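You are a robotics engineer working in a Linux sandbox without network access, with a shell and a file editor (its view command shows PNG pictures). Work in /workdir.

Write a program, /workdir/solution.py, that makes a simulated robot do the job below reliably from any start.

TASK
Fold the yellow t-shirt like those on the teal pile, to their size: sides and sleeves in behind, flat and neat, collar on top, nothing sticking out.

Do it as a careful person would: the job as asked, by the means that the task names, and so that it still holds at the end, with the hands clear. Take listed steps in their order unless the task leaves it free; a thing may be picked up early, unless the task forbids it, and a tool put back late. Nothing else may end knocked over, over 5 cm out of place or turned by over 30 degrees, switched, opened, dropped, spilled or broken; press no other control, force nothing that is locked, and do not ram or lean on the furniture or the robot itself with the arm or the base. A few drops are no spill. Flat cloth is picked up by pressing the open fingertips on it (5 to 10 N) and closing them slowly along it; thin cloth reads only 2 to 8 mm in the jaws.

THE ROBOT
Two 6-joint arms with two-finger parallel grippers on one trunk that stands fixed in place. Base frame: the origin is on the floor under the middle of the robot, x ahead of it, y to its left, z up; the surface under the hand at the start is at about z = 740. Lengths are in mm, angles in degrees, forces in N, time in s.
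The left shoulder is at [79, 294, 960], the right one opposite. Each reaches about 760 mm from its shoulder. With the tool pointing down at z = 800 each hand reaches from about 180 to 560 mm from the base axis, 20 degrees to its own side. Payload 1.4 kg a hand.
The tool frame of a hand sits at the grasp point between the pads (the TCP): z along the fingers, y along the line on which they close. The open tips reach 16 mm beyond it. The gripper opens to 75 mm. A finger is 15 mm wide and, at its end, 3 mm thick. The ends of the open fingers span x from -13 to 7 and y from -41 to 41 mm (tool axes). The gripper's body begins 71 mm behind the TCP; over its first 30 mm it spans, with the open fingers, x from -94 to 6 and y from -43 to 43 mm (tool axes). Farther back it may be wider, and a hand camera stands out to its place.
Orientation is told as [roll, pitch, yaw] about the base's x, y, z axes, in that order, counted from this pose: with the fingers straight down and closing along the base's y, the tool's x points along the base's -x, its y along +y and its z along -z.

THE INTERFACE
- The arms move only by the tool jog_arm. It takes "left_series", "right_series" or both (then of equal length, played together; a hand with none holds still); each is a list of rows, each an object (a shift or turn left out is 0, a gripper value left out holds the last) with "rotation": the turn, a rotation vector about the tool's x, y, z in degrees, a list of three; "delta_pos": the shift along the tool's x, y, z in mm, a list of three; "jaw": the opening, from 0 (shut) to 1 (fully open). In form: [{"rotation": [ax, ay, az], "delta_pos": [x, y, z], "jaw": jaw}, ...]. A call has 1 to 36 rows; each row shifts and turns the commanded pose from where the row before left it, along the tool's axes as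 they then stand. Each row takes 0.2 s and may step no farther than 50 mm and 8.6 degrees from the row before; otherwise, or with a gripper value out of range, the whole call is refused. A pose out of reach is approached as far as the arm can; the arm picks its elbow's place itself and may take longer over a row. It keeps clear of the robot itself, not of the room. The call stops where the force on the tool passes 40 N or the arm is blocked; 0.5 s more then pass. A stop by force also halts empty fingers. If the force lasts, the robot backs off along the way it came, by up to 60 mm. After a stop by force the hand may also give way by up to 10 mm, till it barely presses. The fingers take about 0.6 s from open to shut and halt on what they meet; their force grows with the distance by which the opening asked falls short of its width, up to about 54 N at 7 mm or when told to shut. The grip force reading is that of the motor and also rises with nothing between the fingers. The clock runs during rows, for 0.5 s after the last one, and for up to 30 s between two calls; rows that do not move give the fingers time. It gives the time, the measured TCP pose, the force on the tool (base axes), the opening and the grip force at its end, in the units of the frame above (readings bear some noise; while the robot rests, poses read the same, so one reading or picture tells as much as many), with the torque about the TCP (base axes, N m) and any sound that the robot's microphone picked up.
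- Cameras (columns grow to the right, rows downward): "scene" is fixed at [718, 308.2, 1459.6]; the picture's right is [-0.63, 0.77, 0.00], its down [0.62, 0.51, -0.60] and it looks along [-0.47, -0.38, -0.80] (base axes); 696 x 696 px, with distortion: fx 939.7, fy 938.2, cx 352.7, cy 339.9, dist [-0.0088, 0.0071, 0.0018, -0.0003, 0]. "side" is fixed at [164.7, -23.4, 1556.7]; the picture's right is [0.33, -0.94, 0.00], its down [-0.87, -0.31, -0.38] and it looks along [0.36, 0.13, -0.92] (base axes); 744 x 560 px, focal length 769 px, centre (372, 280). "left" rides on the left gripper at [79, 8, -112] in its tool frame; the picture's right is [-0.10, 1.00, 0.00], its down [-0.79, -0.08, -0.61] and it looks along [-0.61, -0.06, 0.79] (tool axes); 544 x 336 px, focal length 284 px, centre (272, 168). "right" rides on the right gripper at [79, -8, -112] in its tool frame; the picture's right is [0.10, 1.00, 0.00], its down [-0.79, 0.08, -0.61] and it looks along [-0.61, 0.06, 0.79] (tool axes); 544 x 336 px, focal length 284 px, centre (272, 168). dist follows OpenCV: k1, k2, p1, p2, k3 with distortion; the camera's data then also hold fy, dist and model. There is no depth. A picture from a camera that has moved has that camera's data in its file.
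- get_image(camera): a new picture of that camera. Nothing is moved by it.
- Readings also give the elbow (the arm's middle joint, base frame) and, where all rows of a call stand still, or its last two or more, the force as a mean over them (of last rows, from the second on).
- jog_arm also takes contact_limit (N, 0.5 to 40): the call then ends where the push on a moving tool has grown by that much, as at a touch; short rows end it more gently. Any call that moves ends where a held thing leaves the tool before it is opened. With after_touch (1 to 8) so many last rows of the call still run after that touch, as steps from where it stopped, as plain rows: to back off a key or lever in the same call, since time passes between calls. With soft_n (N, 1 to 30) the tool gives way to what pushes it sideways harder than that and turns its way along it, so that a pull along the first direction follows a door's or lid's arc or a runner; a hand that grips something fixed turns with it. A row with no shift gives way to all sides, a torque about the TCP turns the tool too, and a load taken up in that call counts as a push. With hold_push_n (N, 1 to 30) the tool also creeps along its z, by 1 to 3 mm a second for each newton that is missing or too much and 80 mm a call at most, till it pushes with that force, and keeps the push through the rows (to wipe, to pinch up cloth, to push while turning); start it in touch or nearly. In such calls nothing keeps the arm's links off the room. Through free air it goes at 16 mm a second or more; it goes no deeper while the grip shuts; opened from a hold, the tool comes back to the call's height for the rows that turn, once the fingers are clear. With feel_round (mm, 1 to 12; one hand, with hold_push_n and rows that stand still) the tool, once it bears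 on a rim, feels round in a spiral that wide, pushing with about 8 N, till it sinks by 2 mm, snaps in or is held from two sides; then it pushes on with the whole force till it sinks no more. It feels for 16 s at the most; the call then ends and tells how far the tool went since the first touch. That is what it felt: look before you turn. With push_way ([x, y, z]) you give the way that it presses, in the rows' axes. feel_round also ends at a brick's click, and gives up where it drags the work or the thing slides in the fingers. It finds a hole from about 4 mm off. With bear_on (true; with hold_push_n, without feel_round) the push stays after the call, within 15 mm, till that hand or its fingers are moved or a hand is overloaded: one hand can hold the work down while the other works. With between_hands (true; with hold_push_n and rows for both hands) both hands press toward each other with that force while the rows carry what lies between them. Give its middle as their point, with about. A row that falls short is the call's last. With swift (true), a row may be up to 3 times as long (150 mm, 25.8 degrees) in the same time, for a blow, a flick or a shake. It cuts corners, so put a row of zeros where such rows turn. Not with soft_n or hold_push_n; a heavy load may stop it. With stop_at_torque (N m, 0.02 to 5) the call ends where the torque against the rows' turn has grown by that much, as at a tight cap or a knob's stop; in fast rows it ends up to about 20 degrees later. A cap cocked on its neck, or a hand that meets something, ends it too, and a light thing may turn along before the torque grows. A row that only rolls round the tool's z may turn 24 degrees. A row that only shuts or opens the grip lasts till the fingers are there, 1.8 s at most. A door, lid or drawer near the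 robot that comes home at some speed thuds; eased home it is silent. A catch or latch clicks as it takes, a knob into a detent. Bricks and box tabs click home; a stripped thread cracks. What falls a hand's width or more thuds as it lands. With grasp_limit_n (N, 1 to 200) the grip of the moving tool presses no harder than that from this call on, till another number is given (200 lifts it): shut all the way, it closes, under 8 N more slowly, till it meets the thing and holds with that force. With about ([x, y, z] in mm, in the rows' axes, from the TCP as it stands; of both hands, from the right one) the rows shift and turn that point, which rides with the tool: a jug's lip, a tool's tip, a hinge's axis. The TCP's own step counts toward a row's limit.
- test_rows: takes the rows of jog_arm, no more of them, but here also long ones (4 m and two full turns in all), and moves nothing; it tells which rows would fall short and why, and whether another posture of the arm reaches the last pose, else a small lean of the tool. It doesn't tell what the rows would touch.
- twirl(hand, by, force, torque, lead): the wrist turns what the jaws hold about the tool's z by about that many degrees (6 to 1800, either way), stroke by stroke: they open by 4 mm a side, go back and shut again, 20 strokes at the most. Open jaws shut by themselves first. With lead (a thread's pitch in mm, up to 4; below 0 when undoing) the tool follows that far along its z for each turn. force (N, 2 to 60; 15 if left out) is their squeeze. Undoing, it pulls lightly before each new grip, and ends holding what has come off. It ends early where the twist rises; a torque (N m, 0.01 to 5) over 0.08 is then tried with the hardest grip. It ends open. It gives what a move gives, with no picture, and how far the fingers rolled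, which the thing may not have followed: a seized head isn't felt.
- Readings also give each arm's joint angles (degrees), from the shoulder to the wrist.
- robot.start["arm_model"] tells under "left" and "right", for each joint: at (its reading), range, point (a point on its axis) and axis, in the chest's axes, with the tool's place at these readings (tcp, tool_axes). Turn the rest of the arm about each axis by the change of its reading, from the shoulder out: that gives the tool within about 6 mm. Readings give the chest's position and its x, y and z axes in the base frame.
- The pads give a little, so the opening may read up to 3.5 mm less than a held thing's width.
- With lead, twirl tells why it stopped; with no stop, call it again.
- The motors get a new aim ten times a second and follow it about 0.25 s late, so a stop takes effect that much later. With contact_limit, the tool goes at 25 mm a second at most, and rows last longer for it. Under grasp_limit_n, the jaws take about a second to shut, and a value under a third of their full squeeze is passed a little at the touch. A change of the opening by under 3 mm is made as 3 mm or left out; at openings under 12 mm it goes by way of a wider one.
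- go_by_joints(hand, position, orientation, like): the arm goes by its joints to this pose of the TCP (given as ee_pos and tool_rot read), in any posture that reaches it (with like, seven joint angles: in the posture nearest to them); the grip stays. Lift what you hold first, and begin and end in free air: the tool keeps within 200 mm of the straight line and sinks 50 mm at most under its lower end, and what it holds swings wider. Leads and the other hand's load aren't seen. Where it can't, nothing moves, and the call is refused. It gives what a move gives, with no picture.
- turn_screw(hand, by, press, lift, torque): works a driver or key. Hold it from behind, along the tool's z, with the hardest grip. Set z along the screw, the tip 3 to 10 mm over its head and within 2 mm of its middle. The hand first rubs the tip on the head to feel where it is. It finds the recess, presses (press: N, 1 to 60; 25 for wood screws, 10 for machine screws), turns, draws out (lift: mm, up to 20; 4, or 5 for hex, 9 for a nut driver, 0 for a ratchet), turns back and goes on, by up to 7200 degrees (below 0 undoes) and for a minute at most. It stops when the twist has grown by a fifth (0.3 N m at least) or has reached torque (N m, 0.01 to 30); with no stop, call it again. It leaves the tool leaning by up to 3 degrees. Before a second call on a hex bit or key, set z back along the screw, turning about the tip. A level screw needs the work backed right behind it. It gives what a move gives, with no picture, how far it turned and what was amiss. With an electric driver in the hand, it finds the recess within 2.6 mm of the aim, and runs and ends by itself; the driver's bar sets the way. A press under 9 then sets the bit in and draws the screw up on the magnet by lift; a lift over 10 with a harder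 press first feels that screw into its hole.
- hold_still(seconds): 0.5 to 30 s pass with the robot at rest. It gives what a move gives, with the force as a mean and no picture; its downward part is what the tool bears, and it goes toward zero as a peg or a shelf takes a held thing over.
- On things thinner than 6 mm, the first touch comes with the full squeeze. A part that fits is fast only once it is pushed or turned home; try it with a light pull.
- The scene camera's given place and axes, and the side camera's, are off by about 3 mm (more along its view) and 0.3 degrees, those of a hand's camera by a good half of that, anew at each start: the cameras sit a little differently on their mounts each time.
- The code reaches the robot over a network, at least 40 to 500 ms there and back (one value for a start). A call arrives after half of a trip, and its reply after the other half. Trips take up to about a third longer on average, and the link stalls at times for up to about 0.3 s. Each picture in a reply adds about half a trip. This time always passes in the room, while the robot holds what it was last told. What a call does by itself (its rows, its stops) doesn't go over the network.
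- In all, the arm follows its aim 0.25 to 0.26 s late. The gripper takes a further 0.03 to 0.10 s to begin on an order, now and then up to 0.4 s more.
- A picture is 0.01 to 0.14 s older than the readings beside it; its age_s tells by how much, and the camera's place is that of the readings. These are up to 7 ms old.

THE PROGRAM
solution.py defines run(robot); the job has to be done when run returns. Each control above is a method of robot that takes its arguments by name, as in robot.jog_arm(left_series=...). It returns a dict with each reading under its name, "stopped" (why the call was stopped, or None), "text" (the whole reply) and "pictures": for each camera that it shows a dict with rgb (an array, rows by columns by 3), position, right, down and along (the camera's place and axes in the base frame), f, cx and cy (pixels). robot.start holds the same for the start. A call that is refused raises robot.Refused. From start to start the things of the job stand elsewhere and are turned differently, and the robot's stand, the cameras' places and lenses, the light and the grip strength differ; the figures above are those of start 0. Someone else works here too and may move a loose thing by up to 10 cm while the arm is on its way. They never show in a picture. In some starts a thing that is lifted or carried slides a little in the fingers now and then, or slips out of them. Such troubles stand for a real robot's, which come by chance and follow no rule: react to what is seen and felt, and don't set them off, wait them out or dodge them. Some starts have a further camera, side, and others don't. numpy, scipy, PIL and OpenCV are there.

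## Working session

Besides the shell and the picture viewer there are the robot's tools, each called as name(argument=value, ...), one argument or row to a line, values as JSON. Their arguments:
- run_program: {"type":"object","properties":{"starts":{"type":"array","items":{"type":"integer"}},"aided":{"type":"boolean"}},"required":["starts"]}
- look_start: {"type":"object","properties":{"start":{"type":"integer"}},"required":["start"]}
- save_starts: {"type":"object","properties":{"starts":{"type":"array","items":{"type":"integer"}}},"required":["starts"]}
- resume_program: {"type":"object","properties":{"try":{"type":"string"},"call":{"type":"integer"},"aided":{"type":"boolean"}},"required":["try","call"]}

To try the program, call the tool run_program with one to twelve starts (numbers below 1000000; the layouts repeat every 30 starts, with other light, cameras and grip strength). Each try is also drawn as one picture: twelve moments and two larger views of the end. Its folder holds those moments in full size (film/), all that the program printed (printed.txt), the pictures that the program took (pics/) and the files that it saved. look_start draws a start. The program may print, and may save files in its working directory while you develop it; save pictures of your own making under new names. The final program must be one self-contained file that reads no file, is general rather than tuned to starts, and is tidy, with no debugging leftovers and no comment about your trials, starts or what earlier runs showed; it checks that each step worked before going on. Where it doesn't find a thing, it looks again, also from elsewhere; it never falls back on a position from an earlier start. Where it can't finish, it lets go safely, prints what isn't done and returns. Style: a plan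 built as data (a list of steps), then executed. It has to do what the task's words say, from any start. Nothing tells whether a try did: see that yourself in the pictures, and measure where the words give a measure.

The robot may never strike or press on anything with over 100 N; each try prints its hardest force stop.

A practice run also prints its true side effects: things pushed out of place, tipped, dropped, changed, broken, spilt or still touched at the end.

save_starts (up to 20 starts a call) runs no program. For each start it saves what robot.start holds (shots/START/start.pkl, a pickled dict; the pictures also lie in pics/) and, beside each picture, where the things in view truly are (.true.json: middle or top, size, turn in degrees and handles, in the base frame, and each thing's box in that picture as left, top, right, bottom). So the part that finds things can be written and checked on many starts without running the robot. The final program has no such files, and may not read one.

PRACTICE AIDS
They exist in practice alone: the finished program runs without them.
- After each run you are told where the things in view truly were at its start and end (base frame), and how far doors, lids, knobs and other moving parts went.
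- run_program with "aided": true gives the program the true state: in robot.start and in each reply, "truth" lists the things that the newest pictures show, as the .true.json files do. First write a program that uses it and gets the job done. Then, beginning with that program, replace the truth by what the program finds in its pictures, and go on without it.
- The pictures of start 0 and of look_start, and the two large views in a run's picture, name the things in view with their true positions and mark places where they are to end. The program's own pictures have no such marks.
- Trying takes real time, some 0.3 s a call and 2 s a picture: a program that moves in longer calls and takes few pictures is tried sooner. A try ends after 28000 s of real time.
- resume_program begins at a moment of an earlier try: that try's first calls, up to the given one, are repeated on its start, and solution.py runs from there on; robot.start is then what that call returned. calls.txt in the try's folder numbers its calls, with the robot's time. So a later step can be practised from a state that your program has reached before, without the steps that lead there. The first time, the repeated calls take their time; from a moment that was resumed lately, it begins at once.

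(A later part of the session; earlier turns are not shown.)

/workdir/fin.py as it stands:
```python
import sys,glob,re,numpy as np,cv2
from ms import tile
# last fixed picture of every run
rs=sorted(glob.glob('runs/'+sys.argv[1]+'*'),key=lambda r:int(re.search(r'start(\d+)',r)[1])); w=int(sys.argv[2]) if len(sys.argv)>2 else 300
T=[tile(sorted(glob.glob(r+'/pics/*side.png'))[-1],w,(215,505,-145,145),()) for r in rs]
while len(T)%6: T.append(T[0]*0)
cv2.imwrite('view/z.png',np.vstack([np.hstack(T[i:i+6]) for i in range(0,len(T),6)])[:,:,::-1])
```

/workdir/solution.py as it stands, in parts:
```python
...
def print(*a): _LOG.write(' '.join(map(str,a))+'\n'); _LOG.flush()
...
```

run_program(
  starts=[11,14,5,25,9,21,4,6,16,0,29,20],
  aided=true,
)

```text
start 11: the program ran to its end; ended at 150 s after 83 calls; force stops 0; side effects: none; picture: runs/030_start11/film.png
truly, at the start (base frame, mm): yellow t-shirt middle [452.0, -12.0, 742.0], its own corners (two of the hem, then the upper outer ends) [[291.0, -209.0, 742.0], [216.0, 83.0, 742.0], [492.0, 236.0, 743.0], [607.0, -210.0, 743.0]], the middle of its top edge [626.0, 33.0, 742.0], 100% lying open; folded teal t-shirt middle [364.0, -448.0, 770.0], turned -86.0 degrees; folded teal t-shirt middle [370.0, -442.0, 750.0], turned -89.0 degrees; glazed lid middle [364.0, 495.0, 758.0], turned 0.0 degrees
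truly, at the end (base frame, mm): yellow t-shirt middle [394.0, 4.0, 750.0], its own corners (two of the hem, then the upper outer ends) [[301.0, -32.0, 752.0], [301.0, 51.0, 750.0], [366.0, -22.0, 745.0], [370.0, 43.0, 752.0]], the middle of its top edge [301.0, -2.0, 748.0], 29% lying open; folded teal t-shirt middle [364.0, -448.0, 770.0], turned -86.0 degrees; glazed lid middle [364.0, 495.0, 758.0], turned 0.0 degrees; folded teal t-shirt middle [370.0, -442.0, 750.0], turned -89.0 degrees; short divider middle [364.0, 675.0, 770.0], turned 0.0 degrees; divider rack middle [364.0, 675.0, 753.0], turned -90.0 degrees; short divider middle [364.0, 707.0, 770.0], turned 0.0 degrees

start 14: the program ran to its end; ended at 172 s after 95 calls; force stops 0; side effects: none; picture: runs/030_start14/film.png
truly, at the start (base frame, mm): yellow t-shirt middle [430.0, 53.0, 742.0], its own corners (two of the hem, then the upper outer ends) [[211.0, -78.0, 742.0], [240.0, 222.0, 742.0], [552.0, 272.0, 743.0], [508.0, -186.0, 743.0]], the middle of its top edge [609.0, 35.0, 742.0], 100% lying open; folded teal t-shirt middle [324.0, -381.0, 770.0], turned -103.0 degrees; folded teal t-shirt middle [328.0, -377.0, 750.0], turned -105.0 degrees
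truly, at the end (base frame, mm): yellow t-shirt middle [387.0, 0.0, 751.0], its own corners (two of the hem, then the upper outer ends) [[306.0, -29.0, 750.0], [313.0, 46.0, 752.0], [347.0, -13.0, 745.0], [355.0, 45.0, 755.0]], the middle of its top edge [291.0, -9.0, 744.0], 29% lying open; folded teal t-shirt middle [324.0, -381.0, 770.0], turned -103.0 degrees; folded teal t-shirt middle [328.0, -377.0, 750.0], turned -105.0 degrees

start 5: the program ran to its end; ended at 131 s after 87 calls; force stops 0; side effects: none; picture: runs/030_start5/film.png
truly, at the start (base frame, mm): yellow t-shirt middle [453.0, -45.0, 742.0], its own corners (two of the hem, then the upper outer ends) [[255.0, -205.0, 742.0], [241.0, 96.0, 742.0], [543.0, 190.0, 743.0], [565.0, -270.0, 743.0]], the middle of its top edge [633.0, -36.0, 742.0], 100% lying open; folded teal t-shirt middle [414.0, -486.0, 770.0], turned -65.0 degrees; folded teal t-shirt middle [416.0, -476.0, 750.0], turned -68.0 degrees
truly, at the end (base frame, mm): yellow t-shirt middle [390.0, 3.0, 751.0], its own corners (two of the hem, then the upper outer ends) [[310.0, -33.0, 749.0], [306.0, 46.0, 751.0], [372.0, -38.0, 749.0], [356.0, 36.0, 756.0]], the middle of its top edge [295.0, 7.0, 748.0], 27% lying open; folded teal t-shirt middle [414.0, -486.0, 770.0], turned -65.0 degrees; folded teal t-shirt middle [416.0, -476.0, 750.0], turned -68.0 degrees; glazed lid middle [414.0, 445.0, 758.0], turned 0.0 degrees

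start 25: the program ran to its end; ended at 140 s after 87 calls; force stops 0; side effects: none; picture: runs/030_start25/film.png
truly, at the start (base frame, mm): yellow t-shirt middle [410.0, -4.0, 742.0], its own corners (two of the hem, then the upper outer ends) [[182.0, -117.0, 742.0], [234.0, 180.0, 742.0], [549.0, 205.0, 743.0], [469.0, -248.0, 743.0]], the middle of its top edge [587.0, -35.0, 742.0], 100% lying open; folded teal t-shirt middle [364.0, -428.0, 770.0], turned -73.0 degrees; folded teal t-shirt middle [368.0, -418.0, 750.0], turned -75.0 degrees
truly, at the end (base frame, mm): yellow t-shirt middle [390.0, -9.0, 751.0], its own corners (two of the hem, then the upper outer ends) [[312.0, -45.0, 750.0], [309.0, 25.0, 750.0], [357.0, -48.0, 751.0], [358.0, 19.0, 753.0]], the middle of its top edge [292.0, 5.0, 742.0], 28% lying open; folded teal t-shirt middle [364.0, -428.0, 770.0], turned -73.0 degrees; glazed lid middle [364.0, 495.0, 758.0], turned 0.0 degrees; folded teal t-shirt middle [368.0, -418.0, 750.0], turned -75.0 degrees

start 9: the program ran to its end; ended at 176 s after 96 calls; force stops 0; side effects: none; picture: runs/030_start9/film.png
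truly, at the start (base frame, mm): yellow t-shirt middle [395.0, 121.0, 742.0], its own corners (two of the hem, then the upper outer ends) [[187.0, -26.0, 742.0], [192.0, 275.0, 742.0], [500.0, 350.0, 743.0], [492.0, -111.0, 743.0]], the middle of its top edge [575.0, 118.0, 742.0], 100% lying open; folded teal t-shirt middle [312.0, -290.0, 770.0], turned -84.0 degrees; folded teal t-shirt middle [318.0, -282.0, 750.0], turned -87.0 degrees; glazed lid middle [364.0, 645.0, 758.0], turned 0.0 degrees
truly, at the end (base frame, mm): yellow t-shirt middle [394.0, 5.0, 751.0], its own corners (two of the hem, then the upper outer ends) [[292.0, -21.0, 751.0], [295.0, 46.0, 754.0], [382.0, -36.0, 749.0], [388.0, 32.0, 760.0]], the middle of its top edge [307.0, 14.0, 746.0], 29% lying open; folded teal t-shirt middle [312.0, -290.0, 770.0], turned -84.0 degrees; glazed lid middle [364.0, 645.0, 758.0], turned 0.0 degrees; folded teal t-shirt middle [318.0, -282.0, 750.0], turned -87.0 degrees

start 21: the program ran to its end; ended at 174 s after 96 calls; force stops 0; side effects: none; picture: runs/030_start21/film.png
truly, at the start (base frame, mm): yellow t-shirt middle [463.0, -10.0, 742.0], its own corners (two of the hem, then the upper outer ends) [[296.0, -202.0, 742.0], [229.0, 91.0, 742.0], [510.0, 237.0, 743.0], [612.0, -212.0, 743.0]], the middle of its top edge [638.0, 30.0, 742.0], 100% lying open; folded teal t-shirt middle [433.0, -443.0, 770.0], turned -102.0 degrees; folded teal t-shirt middle [437.0, -440.0, 750.0], turned -105.0 degrees
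truly, at the end (base frame, mm): yellow t-shirt middle [391.0, 1.0, 750.0], its own corners (two of the hem, then the upper outer ends) [[302.0, -20.0, 754.0], [308.0, 51.0, 752.0], [348.0, -40.0, 749.0], [355.0, 39.0, 754.0]], the middle of its top edge [300.0, -14.0, 756.0], 29% lying open; folded teal t-shirt middle [433.0, -443.0, 770.0], turned -102.0 degrees; glazed lid middle [414.0, 495.0, 758.0], turned 0.0 degrees; folded teal t-shirt middle [437.0, -440.0, 750.0], turned -105.0 degrees; short divider middle [414.0, 675.0, 770.0], turned 0.0 degrees; divider rack middle [414.0, 675.0, 753.0], turned -90.0 degrees; short divider middle [414.0, 707.0, 770.0], turned 0.0 degrees

start 4: the program ran to its end; ended at 156 s after 88 calls; force stops 0; side effects: none; picture: runs/030_start4/film.png
truly, at the start (base frame, mm): yellow t-shirt middle [465.0, 48.0, 742.0], its own corners (two of the hem, then the upper outer ends) [[239.0, -68.0, 742.0], [286.0, 229.0, 742.0], [601.0, 260.0, 743.0], [528.0, -195.0, 743.0]], the middle of its top edge [643.0, 20.0, 742.0], 100% lying open; folded teal t-shirt middle [443.0, -389.0, 770.0], turned -97.0 degrees; folded teal t-shirt middle [448.0, -384.0, 750.0], turned -99.0 degrees; glazed lid middle [414.0, 545.0, 758.0], turned 0.0 degrees
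truly, at the end (base frame, mm): yellow t-shirt middle [396.0, 8.0, 751.0], its own corners (two of the hem, then the upper outer ends) [[304.0, -27.0, 751.0], [312.0, 23.0, 749.0], [368.0, -37.0, 749.0], [364.0, 51.0, 755.0]], the middle of its top edge [302.0, 1.0, 748.0], 27% lying open; glazed lid middle [414.0, 545.0, 758.0], turned 0.0 degrees; folded teal t-shirt middle [443.0, -389.0, 770.0], turned -97.0 degrees; folded teal t-shirt middle [448.0, -384.0, 750.0], turned -99.0 degrees; short divider middle [414.0, 725.0, 770.0], turned 0.0 degrees; divider rack middle [414.0, 725.0, 753.0], turned -90.0 degrees; short divider middle [414.0, 757.0, 770.0], turned 0.0 degrees

start 6: the program ran to its end; ended at 153 s after 87 calls; force stops 0; side effects: none; picture: runs/030_start6/film.png
truly, at the start (base frame, mm): yellow t-shirt middle [494.0, 130.0, 742.0], its own corners (two of the hem, then the upper outer ends) [[294.0, -27.0, 742.0], [284.0, 274.0, 742.0], [587.0, 364.0, 743.0], [602.0, -97.0, 743.0]], the middle of its top edge [674.0, 136.0, 742.0], 100% lying open; folded teal t-shirt middle [409.0, -300.0, 770.0], turned -93.0 degrees; folded teal t-shirt middle [415.0, -296.0, 750.0], turned -95.0 degrees
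truly, at the end (base frame, mm): yellow t-shirt middle [393.0, 5.0, 751.0], its own corners (two of the hem, then the upper outer ends) [[303.0, -42.0, 753.0], [308.0, 30.0, 750.0], [373.0, -26.0, 747.0], [369.0, 49.0, 755.0]], the middle of its top edge [298.0, 1.0, 748.0], 29% lying open; folded teal t-shirt middle [409.0, -300.0, 770.0], turned -93.0 degrees; folded teal t-shirt middle [415.0, -296.0, 750.0], turned -95.0 degrees; glazed lid middle [464.0, 645.0, 758.0], turned 0.0 degrees; short divider middle [464.0, 825.0, 770.0], turned 0.0 degrees; divider rack middle [464.0, 825.0, 753.0], turned -90.0 degrees

start 16: the program ran to its end; ended at 178 s after 112 calls; force stops 0; side effects: none; picture: runs/030_start16/film.png
truly, at the start (base frame, mm): yellow t-shirt middle [525.0, 110.0, 742.0], its own corners (two of the hem, then the upper outer ends) [[329.0, -52.0, 742.0], [311.0, 249.0, 742.0], [612.0, 346.0, 743.0], [639.0, -113.0, 743.0]], the middle of its top edge [705.0, 121.0, 742.0], 100% lying open; folded teal t-shirt middle [537.0, -263.0, 770.0], turned -93.0 degrees; folded teal t-shirt middle [542.0, -258.0, 750.0], turned -95.0 degrees
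truly, at the end (base frame, mm): yellow t-shirt middle [398.0, -1.0, 751.0], its own corners (two of the hem, then the upper outer ends) [[307.0, -10.0, 750.0], [307.0, 54.0, 751.0], [386.0, -14.0, 747.0], [366.0, 35.0, 759.0]], the middle of its top edge [308.0, -15.0, 753.0], 29% lying open; glazed lid middle [464.0, 645.0, 758.0], turned 0.0 degrees; folded teal t-shirt middle [537.0, -263.0, 770.0], turned -93.0 degrees; folded teal t-shirt middle [542.0, -258.0, 750.0], turned -95.0 degrees; short divider middle [464.0, 825.0, 770.0], turned 0.0 degrees; divider rack middle [464.0, 825.0, 753.0], turned -90.0 degrees

start 0: the program ran to its end; ended at 148 s after 91 calls; force stops 0; side effects: none; picture: runs/030_start0/film.png
truly, at the start (base frame, mm): yellow t-shirt middle [558.0, 68.0, 742.0], its own corners (two of the hem, then the upper outer ends) [[360.0, -92.0, 742.0], [346.0, 209.0, 742.0], [648.0, 303.0, 743.0], [670.0, -157.0, 743.0]], the middle of its top edge [738.0, 77.0, 742.0], 100% lying open; folded teal t-shirt middle [542.0, -320.0, 770.0], turned -96.0 degrees; folded teal t-shirt middle [547.0, -315.0, 750.0], turned -98.0 degrees
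truly, at the end (base frame, mm): yellow t-shirt middle [393.0, -1.0, 751.0], its own corners (two of the hem, then the upper outer ends) [[308.0, -41.0, 750.0], [317.0, 46.0, 751.0], [371.0, -34.0, 746.0], [366.0, 32.0, 752.0]], the middle of its top edge [297.0, 17.0, 745.0], 30% lying open; glazed lid middle [464.0, 595.0, 758.0], turned 0.0 degrees; folded teal t-shirt middle [542.0, -320.0, 770.0], turned -96.0 degrees; folded teal t-shirt middle [547.0, -315.0, 750.0], turned -98.0 degrees

start 29: the program ran to its end; ended at 179 s after 96 calls; force stops 0; side effects: none; picture: runs/030_start29/film.png
truly, at the start (base frame, mm): yellow t-shirt middle [463.0, 146.0, 742.0], its own corners (two of the hem, then the upper outer ends) [[290.0, -41.0, 742.0], [233.0, 255.0, 742.0], [518.0, 391.0, 743.0], [606.0, -61.0, 743.0]], the middle of its top edge [639.0, 180.0, 742.0], 100% lying open; folded teal t-shirt middle [378.0, -245.0, 770.0], turned -85.0 degrees; folded teal t-shirt middle [384.0, -238.0, 750.0], turned -88.0 degrees
truly, at the end (base frame, mm): yellow t-shirt middle [384.0, -4.0, 751.0], its own corners (two of the hem, then the upper outer ends) [[302.0, -17.0, 755.0], [306.0, 48.0, 750.0], [354.0, -22.0, 749.0], [340.0, 21.0, 752.0]], the middle of its top edge [291.0, -2.0, 752.0], 28% lying open; glazed lid middle [414.0, 645.0, 758.0], turned 0.0 degrees; folded teal t-shirt middle [378.0, -245.0, 770.0], turned -85.0 degrees; folded teal t-shirt middle [384.0, -238.0, 750.0], turned -88.0 degrees; short divider middle [414.0, 825.0, 770.0], turned 0.0 degrees; divider rack middle [414.0, 825.0, 753.0], turned -90.0 degrees; short divider middle [414.0, 857.0, 770.0], turned 0.0 degrees

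start 20: the program ran to its end; ended at 163 s after 89 calls; force stops 0; side effects: none; picture: runs/030_start20/film.png
truly, at the start (base frame, mm): yellow t-shirt middle [419.0, -42.0, 742.0], its own corners (two of the hem, then the upper outer ends) [[192.0, -156.0, 742.0], [242.0, 141.0, 742.0], [557.0, 168.0, 743.0], [480.0, -286.0, 743.0]], the middle of its top edge [596.0, -72.0, 742.0], 100% lying open; folded teal t-shirt middle [307.0, -435.0, 770.0], turned -91.0 degrees; folded teal t-shirt middle [313.0, -430.0, 750.0], turned -93.0 degrees
truly, at the end (base frame, mm): yellow t-shirt middle [391.0, 5.0, 750.0], its own corners (two of the hem, then the upper outer ends) [[294.0, -28.0, 753.0], [320.0, 55.0, 751.0], [378.0, 60.0, 745.0], [354.0, 35.0, 745.0]], the middle of its top edge [298.0, 12.0, 748.0], 31% lying open; folded teal t-shirt middle [307.0, -435.0, 770.0], turned -91.0 degrees; folded teal t-shirt middle [313.0, -430.0, 750.0], turned -93.0 degrees; glazed lid middle [364.0, 445.0, 758.0], turned 0.0 degrees; divider rack middle [364.0, 625.0, 753.0], turned -90.0 degrees
```

```bash
cd /workdir && python3 wd.py 030; python3 skew.py 030 | head -3; python3 fin.py 030 300; grep -h "Could not\|Not done\|folded to\|!!" runs/030_*/log.txt | sort | uniq -c | sort -rn | head -30
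```

```text
030 0   lr[173 176 171 167 168] t34 c[175 181 184 189] 190x197 t36 p[175 180 186 189] 190x200 t28 d21 cuffs-33,-33 hem312 neck297 
030 4   lr[164 161 158 144  90] t28 c[163 163 168 169] 169x194 t33 p[162 164 168 172] 174x194 t27 d38 cuffs-45,-43 hem308 neck302 
030 5   lr[168 166 162 164 165] t33 c[178 177 177 179] 180x197 t37 p[176 177 179 183] 183x195 t28 d15 cuffs-41,-33 hem308 neck295 
030 6   lr[166 169 165 165 165] t26 c[170 171 173 174] 176x195 t43 p[168 172 174 178] 181x194 t31 d10 cuffs-31,-44 hem306 neck298 
030 9   lr[169 165  97  47   9] t33 c[162 170 171 171] 173x188 t35 p[139 171 173 174] 176x191 t29 d120 cuffs-41,-27 hem294 neck307 
030 11  lr[170 170 167 169 170] t24 c[176 176 179 178] 183x194 t34 p[173 177 180 185] 187x195 t28 d12 cuffs-26,-39 hem301 neck301 
030 14  lr[171 172 173 175 176] t29 c[178 177 181 181] 184x198 t38 p[179 178 183 191] 192x199 t30 d9 cuffs-13,-45 hem310 neck291 
030 16  lr[167 167 168 169 171] t29 c[176 180 186 191] 192x194 t35 p[172 180 186 191] 192x193 t27 d23 cuffs-13,-36 hem307 neck308 
030 20  lr[171 186 189 191 191] t30 c[197 196 200 202] 208x192 t38 p[198 198 201 204] 206x195 t29 d16 cuffs55,-30 hem307 neck298 {slip:{2:(left,0.55)}}
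030 21  lr[166 160 159  86  17] t29 c[168 173 182 189] 190x190 t35 p[168 175 187 196] 198x192 t27 d103 cuffs-41,-38 hem305 neck300 
030 25  lr[164 165 165 166 168] t36 c[172 171 173 177] 179x195 t39 p[172 173 177 180] 182x200 t29 d12 cuffs-39,-28 hem310 neck292 
030 29  lr[168 170 171 172 172] t26 c[180 183 187 188] 189x184 t48 p[176 182 186 189] 189x192 t37 d17 cuffs-18,-25 hem304 neck291 
12 11
{'turn': np.float64(2.6), 'fturn': np.float64(2.3), 'dpin': np.float64(12.3), 'doff': np.float64(7.2), 'dland': np.float64(13.3), 'doffv': np.float64(6.0), 'soffv': np.float64(3.0), 'soffu': np.float64(2.7), 'dzpin': np.float64(6.1), 'dzland': np.float64(5.7), 'hemv': np.float64(4.3), 'neckv': np.float64(6.7), 'spinv': np.float64(4.4), 'slandv': np.float64(4.5), 'hemu': np.float64(4.7), 'neck0': np.float64(6.6), 'neck1': np.float64(5.9), 'spinu': np.float64(2.9), 'slandu': np.float64(1.9), 'slandh': np.float64(4.7), 'len': np.float64(2.9), 'camerr': np.float64(3.7)}
turn sd 2.60 -> 2.56: dpin 0.04±0.06, doff -0.03±0.11, 1 1.24±0.85
      1 The shirt is folded to about 200 x 190 mm.
      1 The shirt is folded to about 199 x 181 mm.
      1 The shirt is folded to about 198 x 192 mm.
      1 The shirt is folded to about 196 x 206 mm.
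      1 The shirt is folded to about 195 x 180 mm.
      1 The shirt is folded to about 194 x 186 mm.
      1 The shirt is folded to about 194 x 182 mm.
      1 The shirt is folded to about 194 x 173 mm.
      1 The shirt is folded to about 192 x 192 mm.
      1 The shirt is folded to about 191 x 198 mm.
      1 The shirt is folded to about 191 x 190 mm.
      1 The shirt is folded to about 190 x 179 mm.
      1   !! stopped in row 15 (right hand): the held thing left the tool; the commanded pose is now the measured one
```

View /workdir/view/z.png

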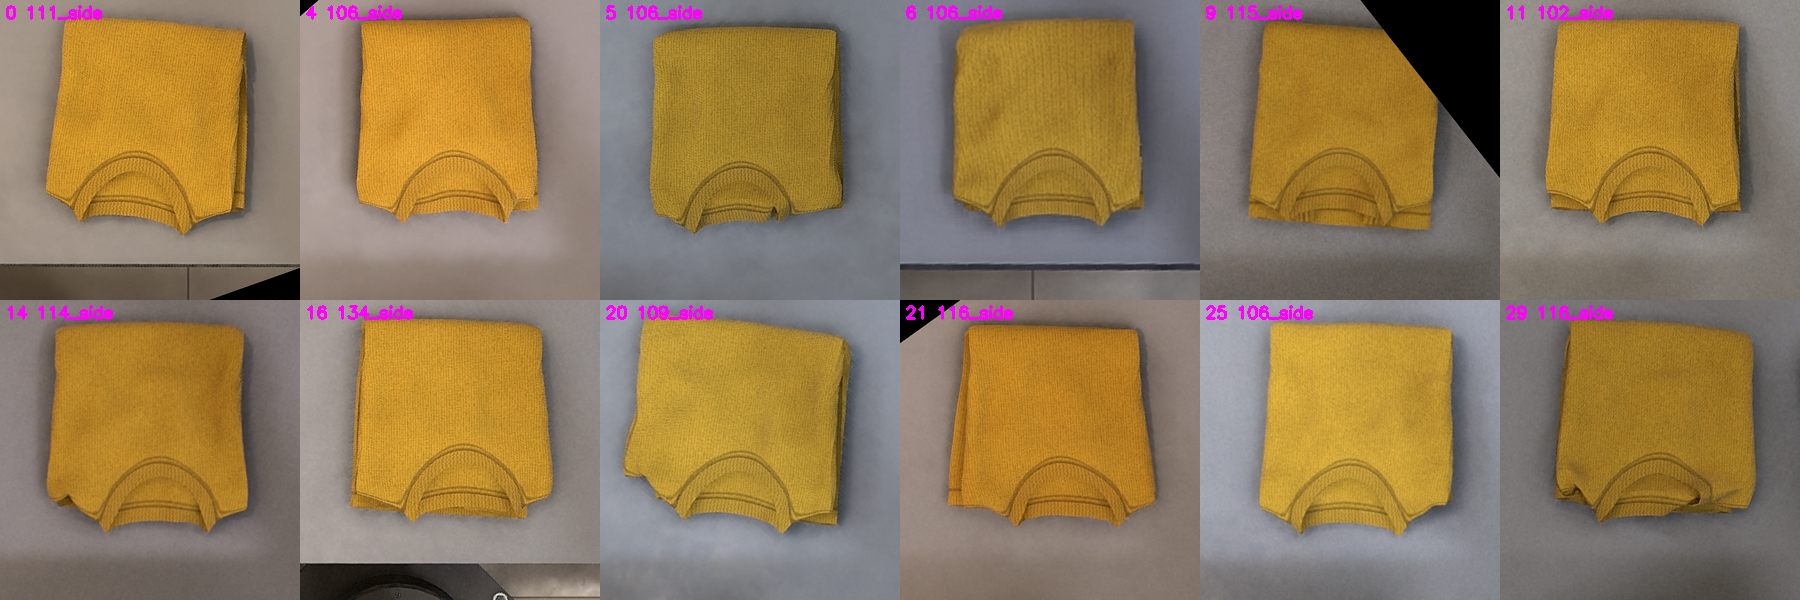

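```bash
cd /workdir && grep -l "held thing" runs/030_*/log.txt; grep -B6 -A14 "held thing" runs/030_*/log.txt | cut -c1-220; grep LOOK runs/030_start29/log.txt | cut -c1-200
```

```text
runs/030_start16/log.txt
runs/030_start16/log.txt-[18 60s t=23.8] touch:284 l cmd=[291.0, -23.0, 738.0] tip=[290.4, -26.8, 743.8] rot=[-1.0, 0.0, 1.0] F=[-1.0, -1.0, 4.0] w=40.0 g=0.0
runs/030_start16/log.txt-[18 60s t=23.8] touch:284 r cmd=[545.0, -109.0, 742.0] tip=[547.0, -107.8, 747.2] rot=[0.0, -16.0, -32.0] F=[6.0, 3.0, -0.0] w=38.9 g=0.1
runs/030_start16/log.txt-[19] OFFSET right 0 [5.0, 5.0] tip [547.0, -108.0, 747.0]
runs/030_start16/log.txt-[20] OFFSET left 0 [-6.0, -6.0] tip [290.0, -27.0, 744.0]
runs/030_start16/log.txt-[21 100s t=28.4] pinch:579 l cmd=[285.0, 3.0, 724.0] tip=[289.2, -19.1, 743.2] rot=[-2.0, 0.0, 1.0] F=[0.0, -1.0, 1.0] w=4.0 g=0.1
runs/030_start16/log.txt-[21 100s t=28.4] pinch:579 r cmd=[534.0, -102.0, 710.0] tip=[553.0, -98.2, 744.8] rot=[-1.0, -16.0, -32.0] F=[1.0, 1.0, 1.0] w=5.0 g=4.8
runs/030_start16/log.txt:  !! stopped in row 15 (right hand): the held thing left the tool; the commanded pose is now the measured one
runs/030_start16/log.txt-[22 109s t=29.4] pinch:580 l cmd=[289.0, -19.0, 742.0] tip=[290.8, -17.8, 743.6] rot=[-0.0, -0.0, 1.0] F=[-1.0, 2.0, 0.0] w=0.0 g=45.3
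runs/030_start16/log.txt-[22 109s t=29.4] pinch:580 r cmd=[553.0, -98.0, 744.0] tip=[553.6, -97.7, 744.3] rot=[0.0, -16.0, -32.0] F=[5.0, 2.0, 1.0] w=3.2 g=54.0
runs/030_start16/log.txt-[23 116s t=30.4] pinch:584 l cmd=[289.0, -19.0, 772.0] tip=[288.9, -15.2, 767.5] rot=[1.0, 0.0, 1.0] F=[3.0, -3.0, -2.0] w=20.2 g=0.0
runs/030_start16/log.txt-[24 123s t=31.4] set_down:541 l cmd=[288.0, -26.0, 757.0] tip=[289.9, -24.8, 759.3] rot=[-0.0, -0.0, 1.0] F=[0.0, 1.0, 1.0] w=47.2 g=0.1
runs/030_start16/log.txt-[25] TRUTH top 757.0 c [469.0, 98.0, 742.0] [[270.0, -55.0, 742.0], [261.0, 243.0, 742.0], [566.0, 329.0, 742.0], [579.0, -112.0, 754.0]] [646.0, 99.0, 742.0]
runs/030_start16/log.txt-[26] OFFSET left 0 [-5.0, 4.0] tip [290.0, -25.0, 759.0]
runs/030_start16/log.txt-[27 133s t=32.7] set_down:550 l cmd=[290.0, -30.0, 757.0] tip=[290.3, -27.4, 756.6] rot=[0.0, -0.0, 1.0] F=[-1.0, 2.0, 1.0] w=47.2 g=0.0
runs/030_start16/log.txt-[28 139s t=33.8] touch:284 l cmd=[290.0, -30.0, 738.0] tip=[291.7, -29.1, 743.8] rot=[0.0, -0.0, 1.0] F=[1.0, -0.0, 6.0] w=47.2 g=0.1
runs/030_start16/log.txt-[29] OFFSET left 0 [-6.0, 5.0] tip [292.0, -29.0, 744.0]
runs/030_start16/log.txt-[30 177s t=38.1] pinch:579 l cmd=[286.0, 4.0, 724.0] tip=[293.3, -16.3, 741.8] rot=[-1.0, -0.0, 1.0] F=[0.0, -3.0, 8.0] w=2.9 g=58.9
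runs/030_start16/log.txt-[31 187s t=39.1] pinch:580 l cmd=[293.0, -16.0, 741.0] tip=[294.4, -16.8, 747.4] rot=[-1.0, -0.0, 1.0] F=[-2.0, 4.0, 1.0] w=2.9 g=59.6
runs/030_start16/log.txt-PINCHED [('right', 3.2, 53.7), ('left', 2.9, 59.6)]
runs/030_start16/log.txt-[32 230s t=43.1] carry:598 l cmd=[291.0, 39.0, 763.0] tip=[292.5, 41.8, 762.3] rot=[-34.0, -0.0, 1.0] F=[-0.0, -0.0, 2.0] w=2.5 g=58.9
runs/030_start16/log.txt-[32 230s t=43.1] carry:598 r cmd=[562.0, 123.0, 766.0] tip=[559.0, 120.9, 767.5] rot=[0.0, -42.0, 32.0] F=[-7.0, -7.0, 1.0] w=2.9 g=53.7
[3] LOOK () [267.0, 107.0] 11.0 seen 0.99 like 0.987 L [149, 149, 190, 232, 146] R [149, 149, 190, 233, 147] s 0 395 rect [396.0, 471.0]
[11] LOOK () [271.0, 49.0] -1.0 seen 0.98 like 0.974 L [151, 148, 188, 224, 140] R [147, 148, 188, 230, 145] s 1 395 rect [395.0, 467.0]
[37] LOOK ('right',) [264.0, 31.0] 1.0 seen 0.96 like 0.958 L [145, 146, 187, 229, 140] R [82, 80, 79, 83, 84] s 0 393 rect [394.0, 317.0]
[45] LOOK ('right',) [263.0, 0.0] -1.0 seen 0.94 like 0.938 L [151, 146, 186, 219, 136] R [76, 80, 81, 82, 81] s 6 392 rect [387.0, 315.0]
[62] LOOK ('left', 'right') [260.0, 16.0] -2.3 seen 0.97 like 0.966 L [84, 84, 85, 86, 87] R [83, 85, 85, 85, 84] s 4 391 rect [388.0, 174.0]
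[79] LOOK ('left', 'right', 'collar') [248.0, 8.0] -2.3 seen 0.93 like 0.915 L [88, 91, 92, 92] R [87, 90, 94, 92] s 14 196 rect [183.0, 189.0]
[87] LOOK ('left', 'right', 'collar') [287.0, 2.0] -1.7 seen 0.94 like 0.919 L [84, 89, 91, 93] R [84, 89, 94, 94] s 12 197 rect [186.0, 190.0]
[96] LOOK ('left', 'right', 'collar') [283.0, -1.0] -2.0 seen 0.94 like 0.924 L [85, 91, 93, 93] R [87, 89, 93, 94] s 7 197 rect [191.0, 190.0]
```

View /workdir/runs/030_start29/film.png

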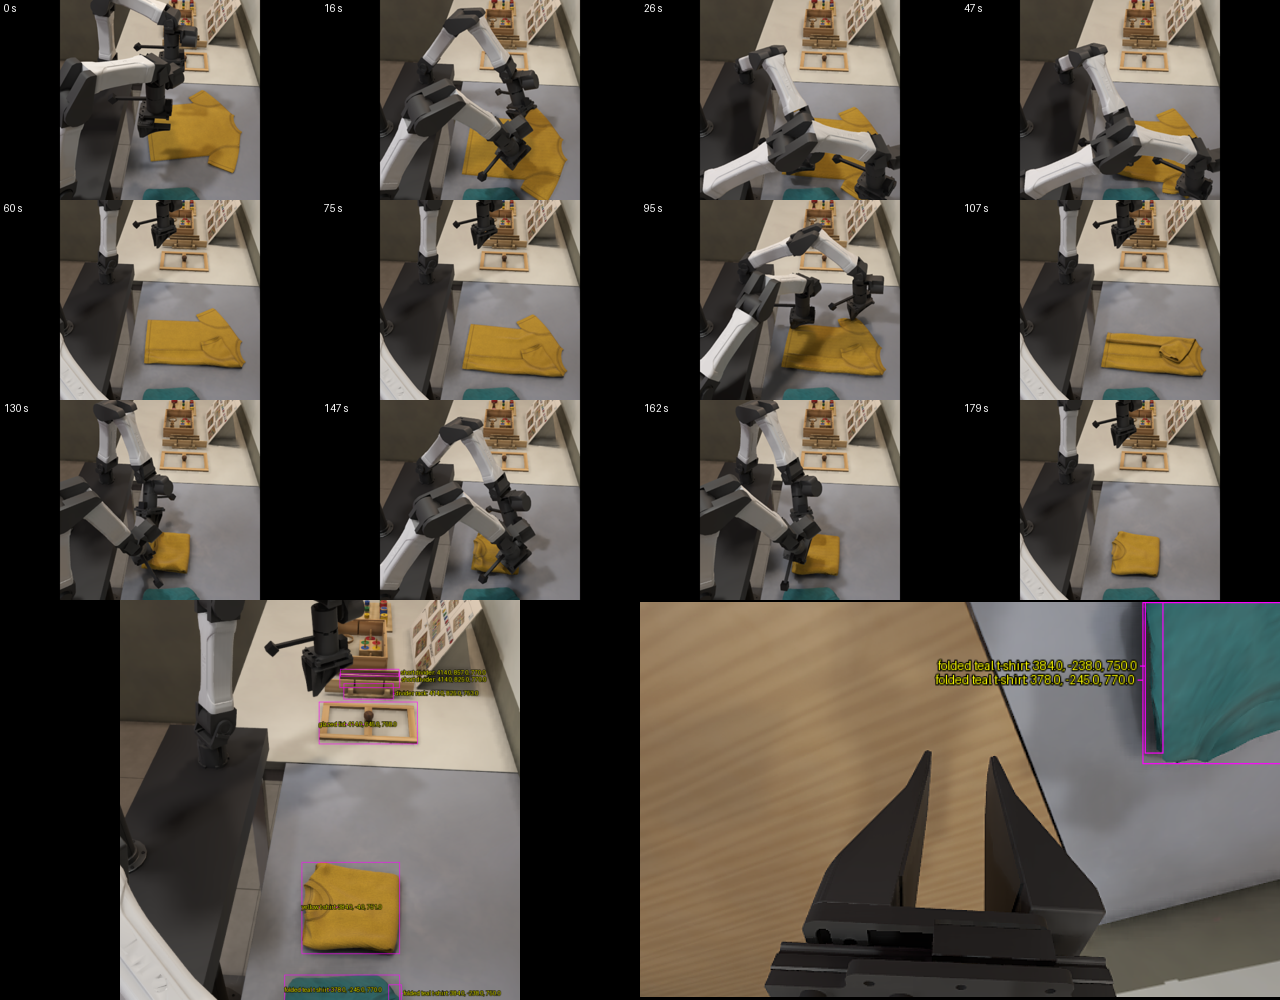

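```bash
cd /workdir && cp main.py main_030.py && cp main.py solution.py && grep -n "open(\|pickle\|truth" solution.py; python3 -c "print([600000+31*k for k in range(36)])"
```

```text
[600000, 600031, 600062, 600093, 600124, 600155, 600186, 600217, 600248, 600279, 600310, 600341, 600372, 600403, 600434, 600465, 600496, 600527, 600558, 600589, 600620, 600651, 600682, 600713, 600744, 600775, 600806, 600837, 600868, 600899, 600930, 600961, 600992, 601023, 601054, 601085]
```

run_program(
  starts=[600000,600031,600062,600093,600124,600155,600186,600217,600248,600279,600310,600341],
)

```text
start 600000: the program ran to its end; ended at 162 s after 95 calls; force stops 0; side effects: none; picture: runs/031_start600000/film.png
truly, at the start (base frame, mm): yellow t-shirt middle [558.0, 68.0, 742.0], its own corners (two of the hem, then the upper outer ends) [[360.0, -92.0, 742.0], [346.0, 209.0, 742.0], [648.0, 303.0, 743.0], [670.0, -157.0, 743.0]], the middle of its top edge [738.0, 77.0, 742.0], 100% lying open; folded teal t-shirt middle [542.0, -319.0, 770.0], turned -96.0 degrees; folded teal t-shirt middle [547.0, -315.0, 750.0], turned -98.0 degrees
truly, at the end (base frame, mm): yellow t-shirt middle [391.0, 1.0, 751.0], its own corners (two of the hem, then the upper outer ends) [[309.0, -36.0, 751.0], [317.0, 52.0, 752.0], [378.0, -35.0, 749.0], [348.0, 45.0, 753.0]], the middle of its top edge [293.0, 22.0, 742.0], 30% lying open; glazed lid middle [464.0, 595.0, 758.0], turned 0.0 degrees; folded teal t-shirt middle [542.0, -319.0, 770.0], turned -96.0 degrees; folded teal t-shirt middle [547.0, -315.0, 750.0], turned -98.0 degrees; divider rack middle [464.0, 775.0, 753.0], turned -90.0 degrees
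The shirt is folded to about 202 x 182 mm.

start 600031: the program ran to its end; ended at 144 s after 79 calls; force stops 0; side effects: none; picture: runs/031_start600031/film.png
truly, at the start (base frame, mm): yellow t-shirt middle [504.0, -11.0, 742.0], its own corners (two of the hem, then the upper outer ends) [[283.0, -137.0, 742.0], [317.0, 162.0, 742.0], [630.0, 207.0, 743.0], [578.0, -251.0, 743.0]], the middle of its top edge [683.0, -31.0, 742.0], 100% lying open; folded teal t-shirt middle [386.0, -440.0, 770.0], turned -95.0 degrees; folded teal t-shirt middle [392.0, -436.0, 750.0], turned -97.0 degrees
truly, at the end (base frame, mm): yellow t-shirt middle [393.0, -1.0, 750.0], its own corners (two of the hem, then the upper outer ends) [[317.0, -38.0, 755.0], [315.0, 30.0, 749.0], [352.0, -21.0, 749.0], [355.0, 30.0, 754.0]], the middle of its top edge [296.0, -3.0, 742.0], 30% lying open; folded teal t-shirt middle [386.0, -440.0, 770.0], turned -95.0 degrees; folded teal t-shirt middle [392.0, -436.0, 750.0], turned -97.0 degrees; glazed lid middle [414.0, 495.0, 758.0], turned 0.0 degrees; divider rack middle [414.0, 675.0, 753.0], turned -90.0 degrees
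The shirt is folded to about 201 x 193 mm.

start 600062: the program ran to its end; ended at 222 s after 111 calls; force stops 0; side effects: none; picture: runs/031_start600062/film.png
truly, at the start (base frame, mm): yellow t-shirt middle [457.0, -52.0, 742.0], its own corners (two of the hem, then the upper outer ends) [[321.0, -267.0, 742.0], [212.0, 14.0, 742.0], [468.0, 199.0, 743.0], [635.0, -230.0, 743.0]], the middle of its top edge [625.0, 13.0, 742.0], 100% lying open; folded teal t-shirt middle [322.0, -465.0, 770.0], turned -76.0 degrees; folded teal t-shirt middle [326.0, -455.0, 750.0], turned -78.0 degrees
truly, at the end (base frame, mm): yellow t-shirt middle [391.0, 2.0, 750.0], its own corners (two of the hem, then the upper outer ends) [[300.0, -38.0, 754.0], [298.0, 34.0, 750.0], [365.0, -34.0, 746.0], [368.0, 34.0, 752.0]], the middle of its top edge [300.0, -3.0, 747.0], 28% lying open; folded teal t-shirt middle [322.0, -465.0, 770.0], turned -76.0 degrees; folded teal t-shirt middle [326.0, -455.0, 750.0], turned -78.0 degrees
The shirt is folded to about 197 x 182 mm.

start 600093: the program ran to its end; ended at 132 s after 79 calls; force stops 0; side effects: none; picture: runs/031_start600093/film.png
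truly, at the start (base frame, mm): yellow t-shirt middle [483.0, 50.0, 742.0], its own corners (two of the hem, then the upper outer ends) [[256.0, -64.0, 742.0], [306.0, 233.0, 742.0], [621.0, 260.0, 743.0], [544.0, -194.0, 743.0]], the middle of its top edge [660.0, 20.0, 742.0], 100% lying open; folded teal t-shirt middle [452.0, -371.0, 770.0], turned -110.0 degrees; folded teal t-shirt middle [455.0, -369.0, 750.0], turned -112.0 degrees
truly, at the end (base frame, mm): yellow t-shirt middle [395.0, -10.0, 751.0], its own corners (two of the hem, then the upper outer ends) [[313.0, -37.0, 755.0], [315.0, 45.0, 751.0], [363.0, -43.0, 749.0], [352.0, 22.0, 751.0]], the middle of its top edge [296.0, -12.0, 742.0], 31% lying open; glazed lid middle [414.0, 545.0, 758.0], turned 0.0 degrees; folded teal t-shirt middle [452.0, -371.0, 770.0], turned -110.0 degrees; folded teal t-shirt middle [455.0, -369.0, 750.0], turned -112.0 degrees; short divider middle [414.0, 725.0, 770.0], turned 0.0 degrees; divider rack middle [414.0, 725.0, 753.0], turned -90.0 degrees; short divider middle [414.0, 757.0, 770.0], turned 0.0 degrees
The shirt is folded to about 201 x 189 mm.

start 600124: the program ran to its end; ended at 129 s after 79 calls; force stops 0; side effects: none; picture: runs/031_start600124/film.png
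truly, at the start (base frame, mm): yellow t-shirt middle [465.0, 48.0, 742.0], its own corners (two of the hem, then the upper outer ends) [[239.0, -68.0, 742.0], [286.0, 229.0, 742.0], [601.0, 260.0, 743.0], [528.0, -195.0, 743.0]], the middle of its top edge [643.0, 20.0, 742.0], 100% lying open; folded teal t-shirt middle [443.0, -389.0, 770.0], turned -97.0 degrees; folded teal t-shirt middle [448.0, -384.0, 750.0], turned -99.0 degrees
truly, at the end (base frame, mm): yellow t-shirt middle [393.0, 8.0, 751.0], its own corners (two of the hem, then the upper outer ends) [[297.0, -31.0, 751.0], [300.0, 28.0, 750.0], [358.0, -29.0, 755.0], [363.0, 59.0, 754.0]], the middle of its top edge [303.0, 6.0, 748.0], 27% lying open; glazed lid middle [414.0, 545.0, 758.0], turned 0.0 degrees; folded teal t-shirt middle [443.0, -389.0, 770.0], turned -97.0 degrees; folded teal t-shirt middle [448.0, -384.0, 750.0], turned -99.0 degrees
The shirt is folded to about 191 x 182 mm.

start 600155: the program ran to its end; ended at 163 s after 83 calls; force stops 0; side effects: none; picture: runs/031_start600155/film.png
truly, at the start (base frame, mm): yellow t-shirt middle [453.0, -45.0, 742.0], its own corners (two of the hem, then the upper outer ends) [[255.0, -205.0, 742.0], [241.0, 96.0, 742.0], [543.0, 190.0, 743.0], [565.0, -270.0, 743.0]], the middle of its top edge [633.0, -36.0, 742.0], 100% lying open; folded teal t-shirt middle [414.0, -486.0, 770.0], turned -65.0 degrees; folded teal t-shirt middle [416.0, -476.0, 750.0], turned -68.0 degrees
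truly, at the end (base frame, mm): yellow t-shirt middle [386.0, -7.0, 751.0], its own corners (two of the hem, then the upper outer ends) [[313.0, -60.0, 749.0], [305.0, 29.0, 751.0], [358.0, -31.0, 745.0], [348.0, 21.0, 752.0]], the middle of its top edge [287.0, 2.0, 742.0], 30% lying open; folded teal t-shirt middle [414.0, -486.0, 770.0], turned -65.0 degrees; folded teal t-shirt middle [416.0, -476.0, 750.0], turned -68.0 degrees; glazed lid middle [414.0, 445.0, 758.0], turned 0.0 degrees
The shirt is folded to about 201 x 194 mm.

start 600186: the program ran to its end; ended at 151 s after 79 calls; force stops 0; side effects: none; picture: runs/031_start600186/film.png
truly, at the start (base frame, mm): yellow t-shirt middle [494.0, 130.0, 742.0], its own corners (two of the hem, then the upper outer ends) [[294.0, -27.0, 742.0], [284.0, 274.0, 742.0], [588.0, 363.0, 743.0], [602.0, -97.0, 743.0]], the middle of its top edge [674.0, 136.0, 742.0], 100% lying open; folded teal t-shirt middle [409.0, -300.0, 770.0], turned -93.0 degrees; folded teal t-shirt middle [415.0, -296.0, 750.0], turned -95.0 degrees
truly, at the end (base frame, mm): yellow t-shirt middle [394.0, 2.0, 750.0], its own corners (two of the hem, then the upper outer ends) [[309.0, -39.0, 752.0], [302.0, 31.0, 751.0], [366.0, -38.0, 750.0], [374.0, 36.0, 756.0]], the middle of its top edge [299.0, 8.0, 748.0], 29% lying open; folded teal t-shirt middle [409.0, -300.0, 770.0], turned -93.0 degrees; folded teal t-shirt middle [415.0, -296.0, 750.0], turned -95.0 degrees; glazed lid middle [464.0, 645.0, 758.0], turned 0.0 degrees
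The shirt is folded to about 196 x 180 mm.

start 600217: the program ran to its end; ended at 165 s after 79 calls; force stops 0; side effects: none; picture: runs/031_start600217/film.png
truly, at the start (base frame, mm): yellow t-shirt middle [426.0, 105.0, 742.0], its own corners (two of the hem, then the upper outer ends) [[222.0, -47.0, 742.0], [220.0, 254.0, 742.0], [525.0, 336.0, 743.0], [528.0, -124.0, 743.0]], the middle of its top edge [606.0, 107.0, 742.0], 100% lying open; folded teal t-shirt middle [375.0, -294.0, 770.0], turned -100.0 degrees; folded teal t-shirt middle [379.0, -290.0, 750.0], turned -103.0 degrees
truly, at the end (base frame, mm): yellow t-shirt middle [388.0, -2.0, 751.0], its own corners (two of the hem, then the upper outer ends) [[314.0, -35.0, 749.0], [306.0, 27.0, 749.0], [376.0, -40.0, 749.0], [351.0, 38.0, 755.0]], the middle of its top edge [291.0, -8.0, 742.0], 28% lying open; glazed lid middle [314.0, 645.0, 758.0], turned 0.0 degrees; folded teal t-shirt middle [375.0, -294.0, 770.0], turned -100.0 degrees; folded teal t-shirt middle [379.0, -290.0, 750.0], turned -103.0 degrees
The shirt is folded to about 201 x 178 mm.

start 600248: the program ran to its end; ended at 156 s after 87 calls; force stops 0; side effects: none; picture: runs/031_start600248/film.png
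truly, at the start (base frame, mm): yellow t-shirt middle [436.0, 58.0, 742.0], its own corners (two of the hem, then the upper outer ends) [[205.0, -49.0, 742.0], [264.0, 246.0, 742.0], [580.0, 264.0, 743.0], [490.0, -188.0, 743.0]], the middle of its top edge [612.0, 23.0, 742.0], 100% lying open; folded teal t-shirt middle [315.0, -343.0, 770.0], turned -113.0 degrees; folded teal t-shirt middle [318.0, -341.0, 750.0], turned -115.0 degrees; glazed lid middle [364.0, 545.0, 758.0], turned 0.0 degrees
truly, at the end (base frame, mm): yellow t-shirt middle [394.0, 1.0, 751.0], its own corners (two of the hem, then the upper outer ends) [[301.0, -17.0, 756.0], [302.0, 50.0, 754.0], [361.0, -21.0, 750.0], [356.0, 10.0, 748.0]], the middle of its top edge [309.0, 8.0, 750.0], 29% lying open; folded teal t-shirt middle [315.0, -343.0, 770.0], turned -113.0 degrees; glazed lid middle [364.0, 545.0, 758.0], turned 0.0 degrees; folded teal t-shirt middle [318.0, -341.0, 750.0], turned -115.0 degrees
The shirt is folded to about 192 x 188 mm.

start 600279: the program ran to its end; ended at 133 s after 79 calls; force stops 0; side effects: none; picture: runs/031_start600279/film.png
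truly, at the start (base frame, mm): yellow t-shirt middle [395.0, 121.0, 742.0], its own corners (two of the hem, then the upper outer ends) [[187.0, -26.0, 742.0], [192.0, 275.0, 742.0], [500.0, 350.0, 743.0], [492.0, -111.0, 743.0]], the middle of its top edge [575.0, 118.0, 742.0], 100% lying open; folded teal t-shirt middle [312.0, -290.0, 770.0], turned -84.0 degrees; folded teal t-shirt middle [318.0, -282.0, 750.0], turned -87.0 degrees; glazed lid middle [364.0, 645.0, 758.0], turned 0.0 degrees
truly, at the end (base frame, mm): yellow t-shirt middle [388.0, 0.0, 751.0], its own corners (two of the hem, then the upper outer ends) [[306.0, -19.0, 753.0], [306.0, 37.0, 750.0], [357.0, -42.0, 749.0], [359.0, 45.0, 755.0]], the middle of its top edge [292.0, 9.0, 747.0], 27% lying open; folded teal t-shirt middle [312.0, -290.0, 770.0], turned -84.0 degrees; glazed lid middle [364.0, 645.0, 758.0], turned 0.0 degrees; folded teal t-shirt middle [318.0, -282.0, 750.0], turned -87.0 degrees
The shirt is folded to about 194 x 176 mm.

start 600310: the program ran to its end; ended at 159 s after 87 calls; force stops 0; side effects: none; picture: runs/031_start600310/film.png
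truly, at the start (base frame, mm): yellow t-shirt middle [504.0, -48.0, 742.0], its own corners (two of the hem, then the upper outer ends) [[300.0, -200.0, 742.0], [298.0, 102.0, 742.0], [604.0, 183.0, 743.0], [606.0, -278.0, 743.0]], the middle of its top edge [684.0, -47.0, 742.0], 100% lying open; folded teal t-shirt middle [452.0, -461.0, 770.0], turned -88.0 degrees; folded teal t-shirt middle [458.0, -456.0, 750.0], turned -91.0 degrees
truly, at the end (base frame, mm): yellow t-shirt middle [387.0, 9.0, 751.0], its own corners (two of the hem, then the upper outer ends) [[308.0, -19.0, 751.0], [317.0, 51.0, 749.0], [368.0, -16.0, 746.0], [348.0, 36.0, 750.0]], the middle of its top edge [292.0, 13.0, 742.0], 28% lying open; glazed lid middle [414.0, 495.0, 758.0], turned 0.0 degrees; folded teal t-shirt middle [452.0, -461.0, 770.0], turned -88.0 degrees; folded teal t-shirt middle [458.0, -456.0, 750.0], turned -91.0 degrees; short divider middle [414.0, 675.0, 770.0], turned 0.0 degrees; divider rack middle [414.0, 675.0, 753.0], turned -90.0 degrees; short divider middle [414.0, 707.0, 770.0], turned 0.0 degrees
The shirt is folded to about 199 x 186 mm.

start 600341: the program ran to its end; ended at 134 s after 83 calls; force stops 0; side effects: none; picture: runs/031_start600341/film.png
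truly, at the start (base frame, mm): yellow t-shirt middle [452.0, -12.0, 742.0], its own corners (two of the hem, then the upper outer ends) [[291.0, -209.0, 742.0], [216.0, 83.0, 742.0], [492.0, 236.0, 743.0], [607.0, -210.0, 743.0]], the middle of its top edge [626.0, 33.0, 742.0], 100% lying open; folded teal t-shirt middle [364.0, -448.0, 770.0], turned -86.0 degrees; folded teal t-shirt middle [370.0, -442.0, 750.0], turned -89.0 degrees
truly, at the end (base frame, mm): yellow t-shirt middle [393.0, 3.0, 751.0], its own corners (two of the hem, then the upper outer ends) [[316.0, -27.0, 751.0], [316.0, 39.0, 750.0], [349.0, -14.0, 745.0], [358.0, 45.0, 755.0]], the middle of its top edge [296.0, -11.0, 742.0], 30% lying open; folded teal t-shirt middle [364.0, -448.0, 770.0], turned -86.0 degrees; glazed lid middle [364.0, 495.0, 758.0], turned 0.0 degrees; folded teal t-shirt middle [370.0, -442.0, 750.0], turned -89.0 degrees
The shirt is folded to about 205 x 190 mm.
```

```bash
cd /workdir && python3 fin.py 031 300; cat runs/031*/printed.txt
```

```text
The shirt is folded to about 202 x 182 mm.
The shirt is folded to about 201 x 193 mm.
The shirt is folded to about 197 x 182 mm.
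The shirt is folded to about 201 x 189 mm.
The shirt is folded to about 191 x 182 mm.
The shirt is folded to about 201 x 194 mm.
The shirt is folded to about 196 x 180 mm.
The shirt is folded to about 201 x 178 mm.
The shirt is folded to about 192 x 188 mm.
The shirt is folded to about 194 x 176 mm.
The shirt is folded to about 199 x 186 mm.
The shirt is folded to about 205 x 190 mm.
```

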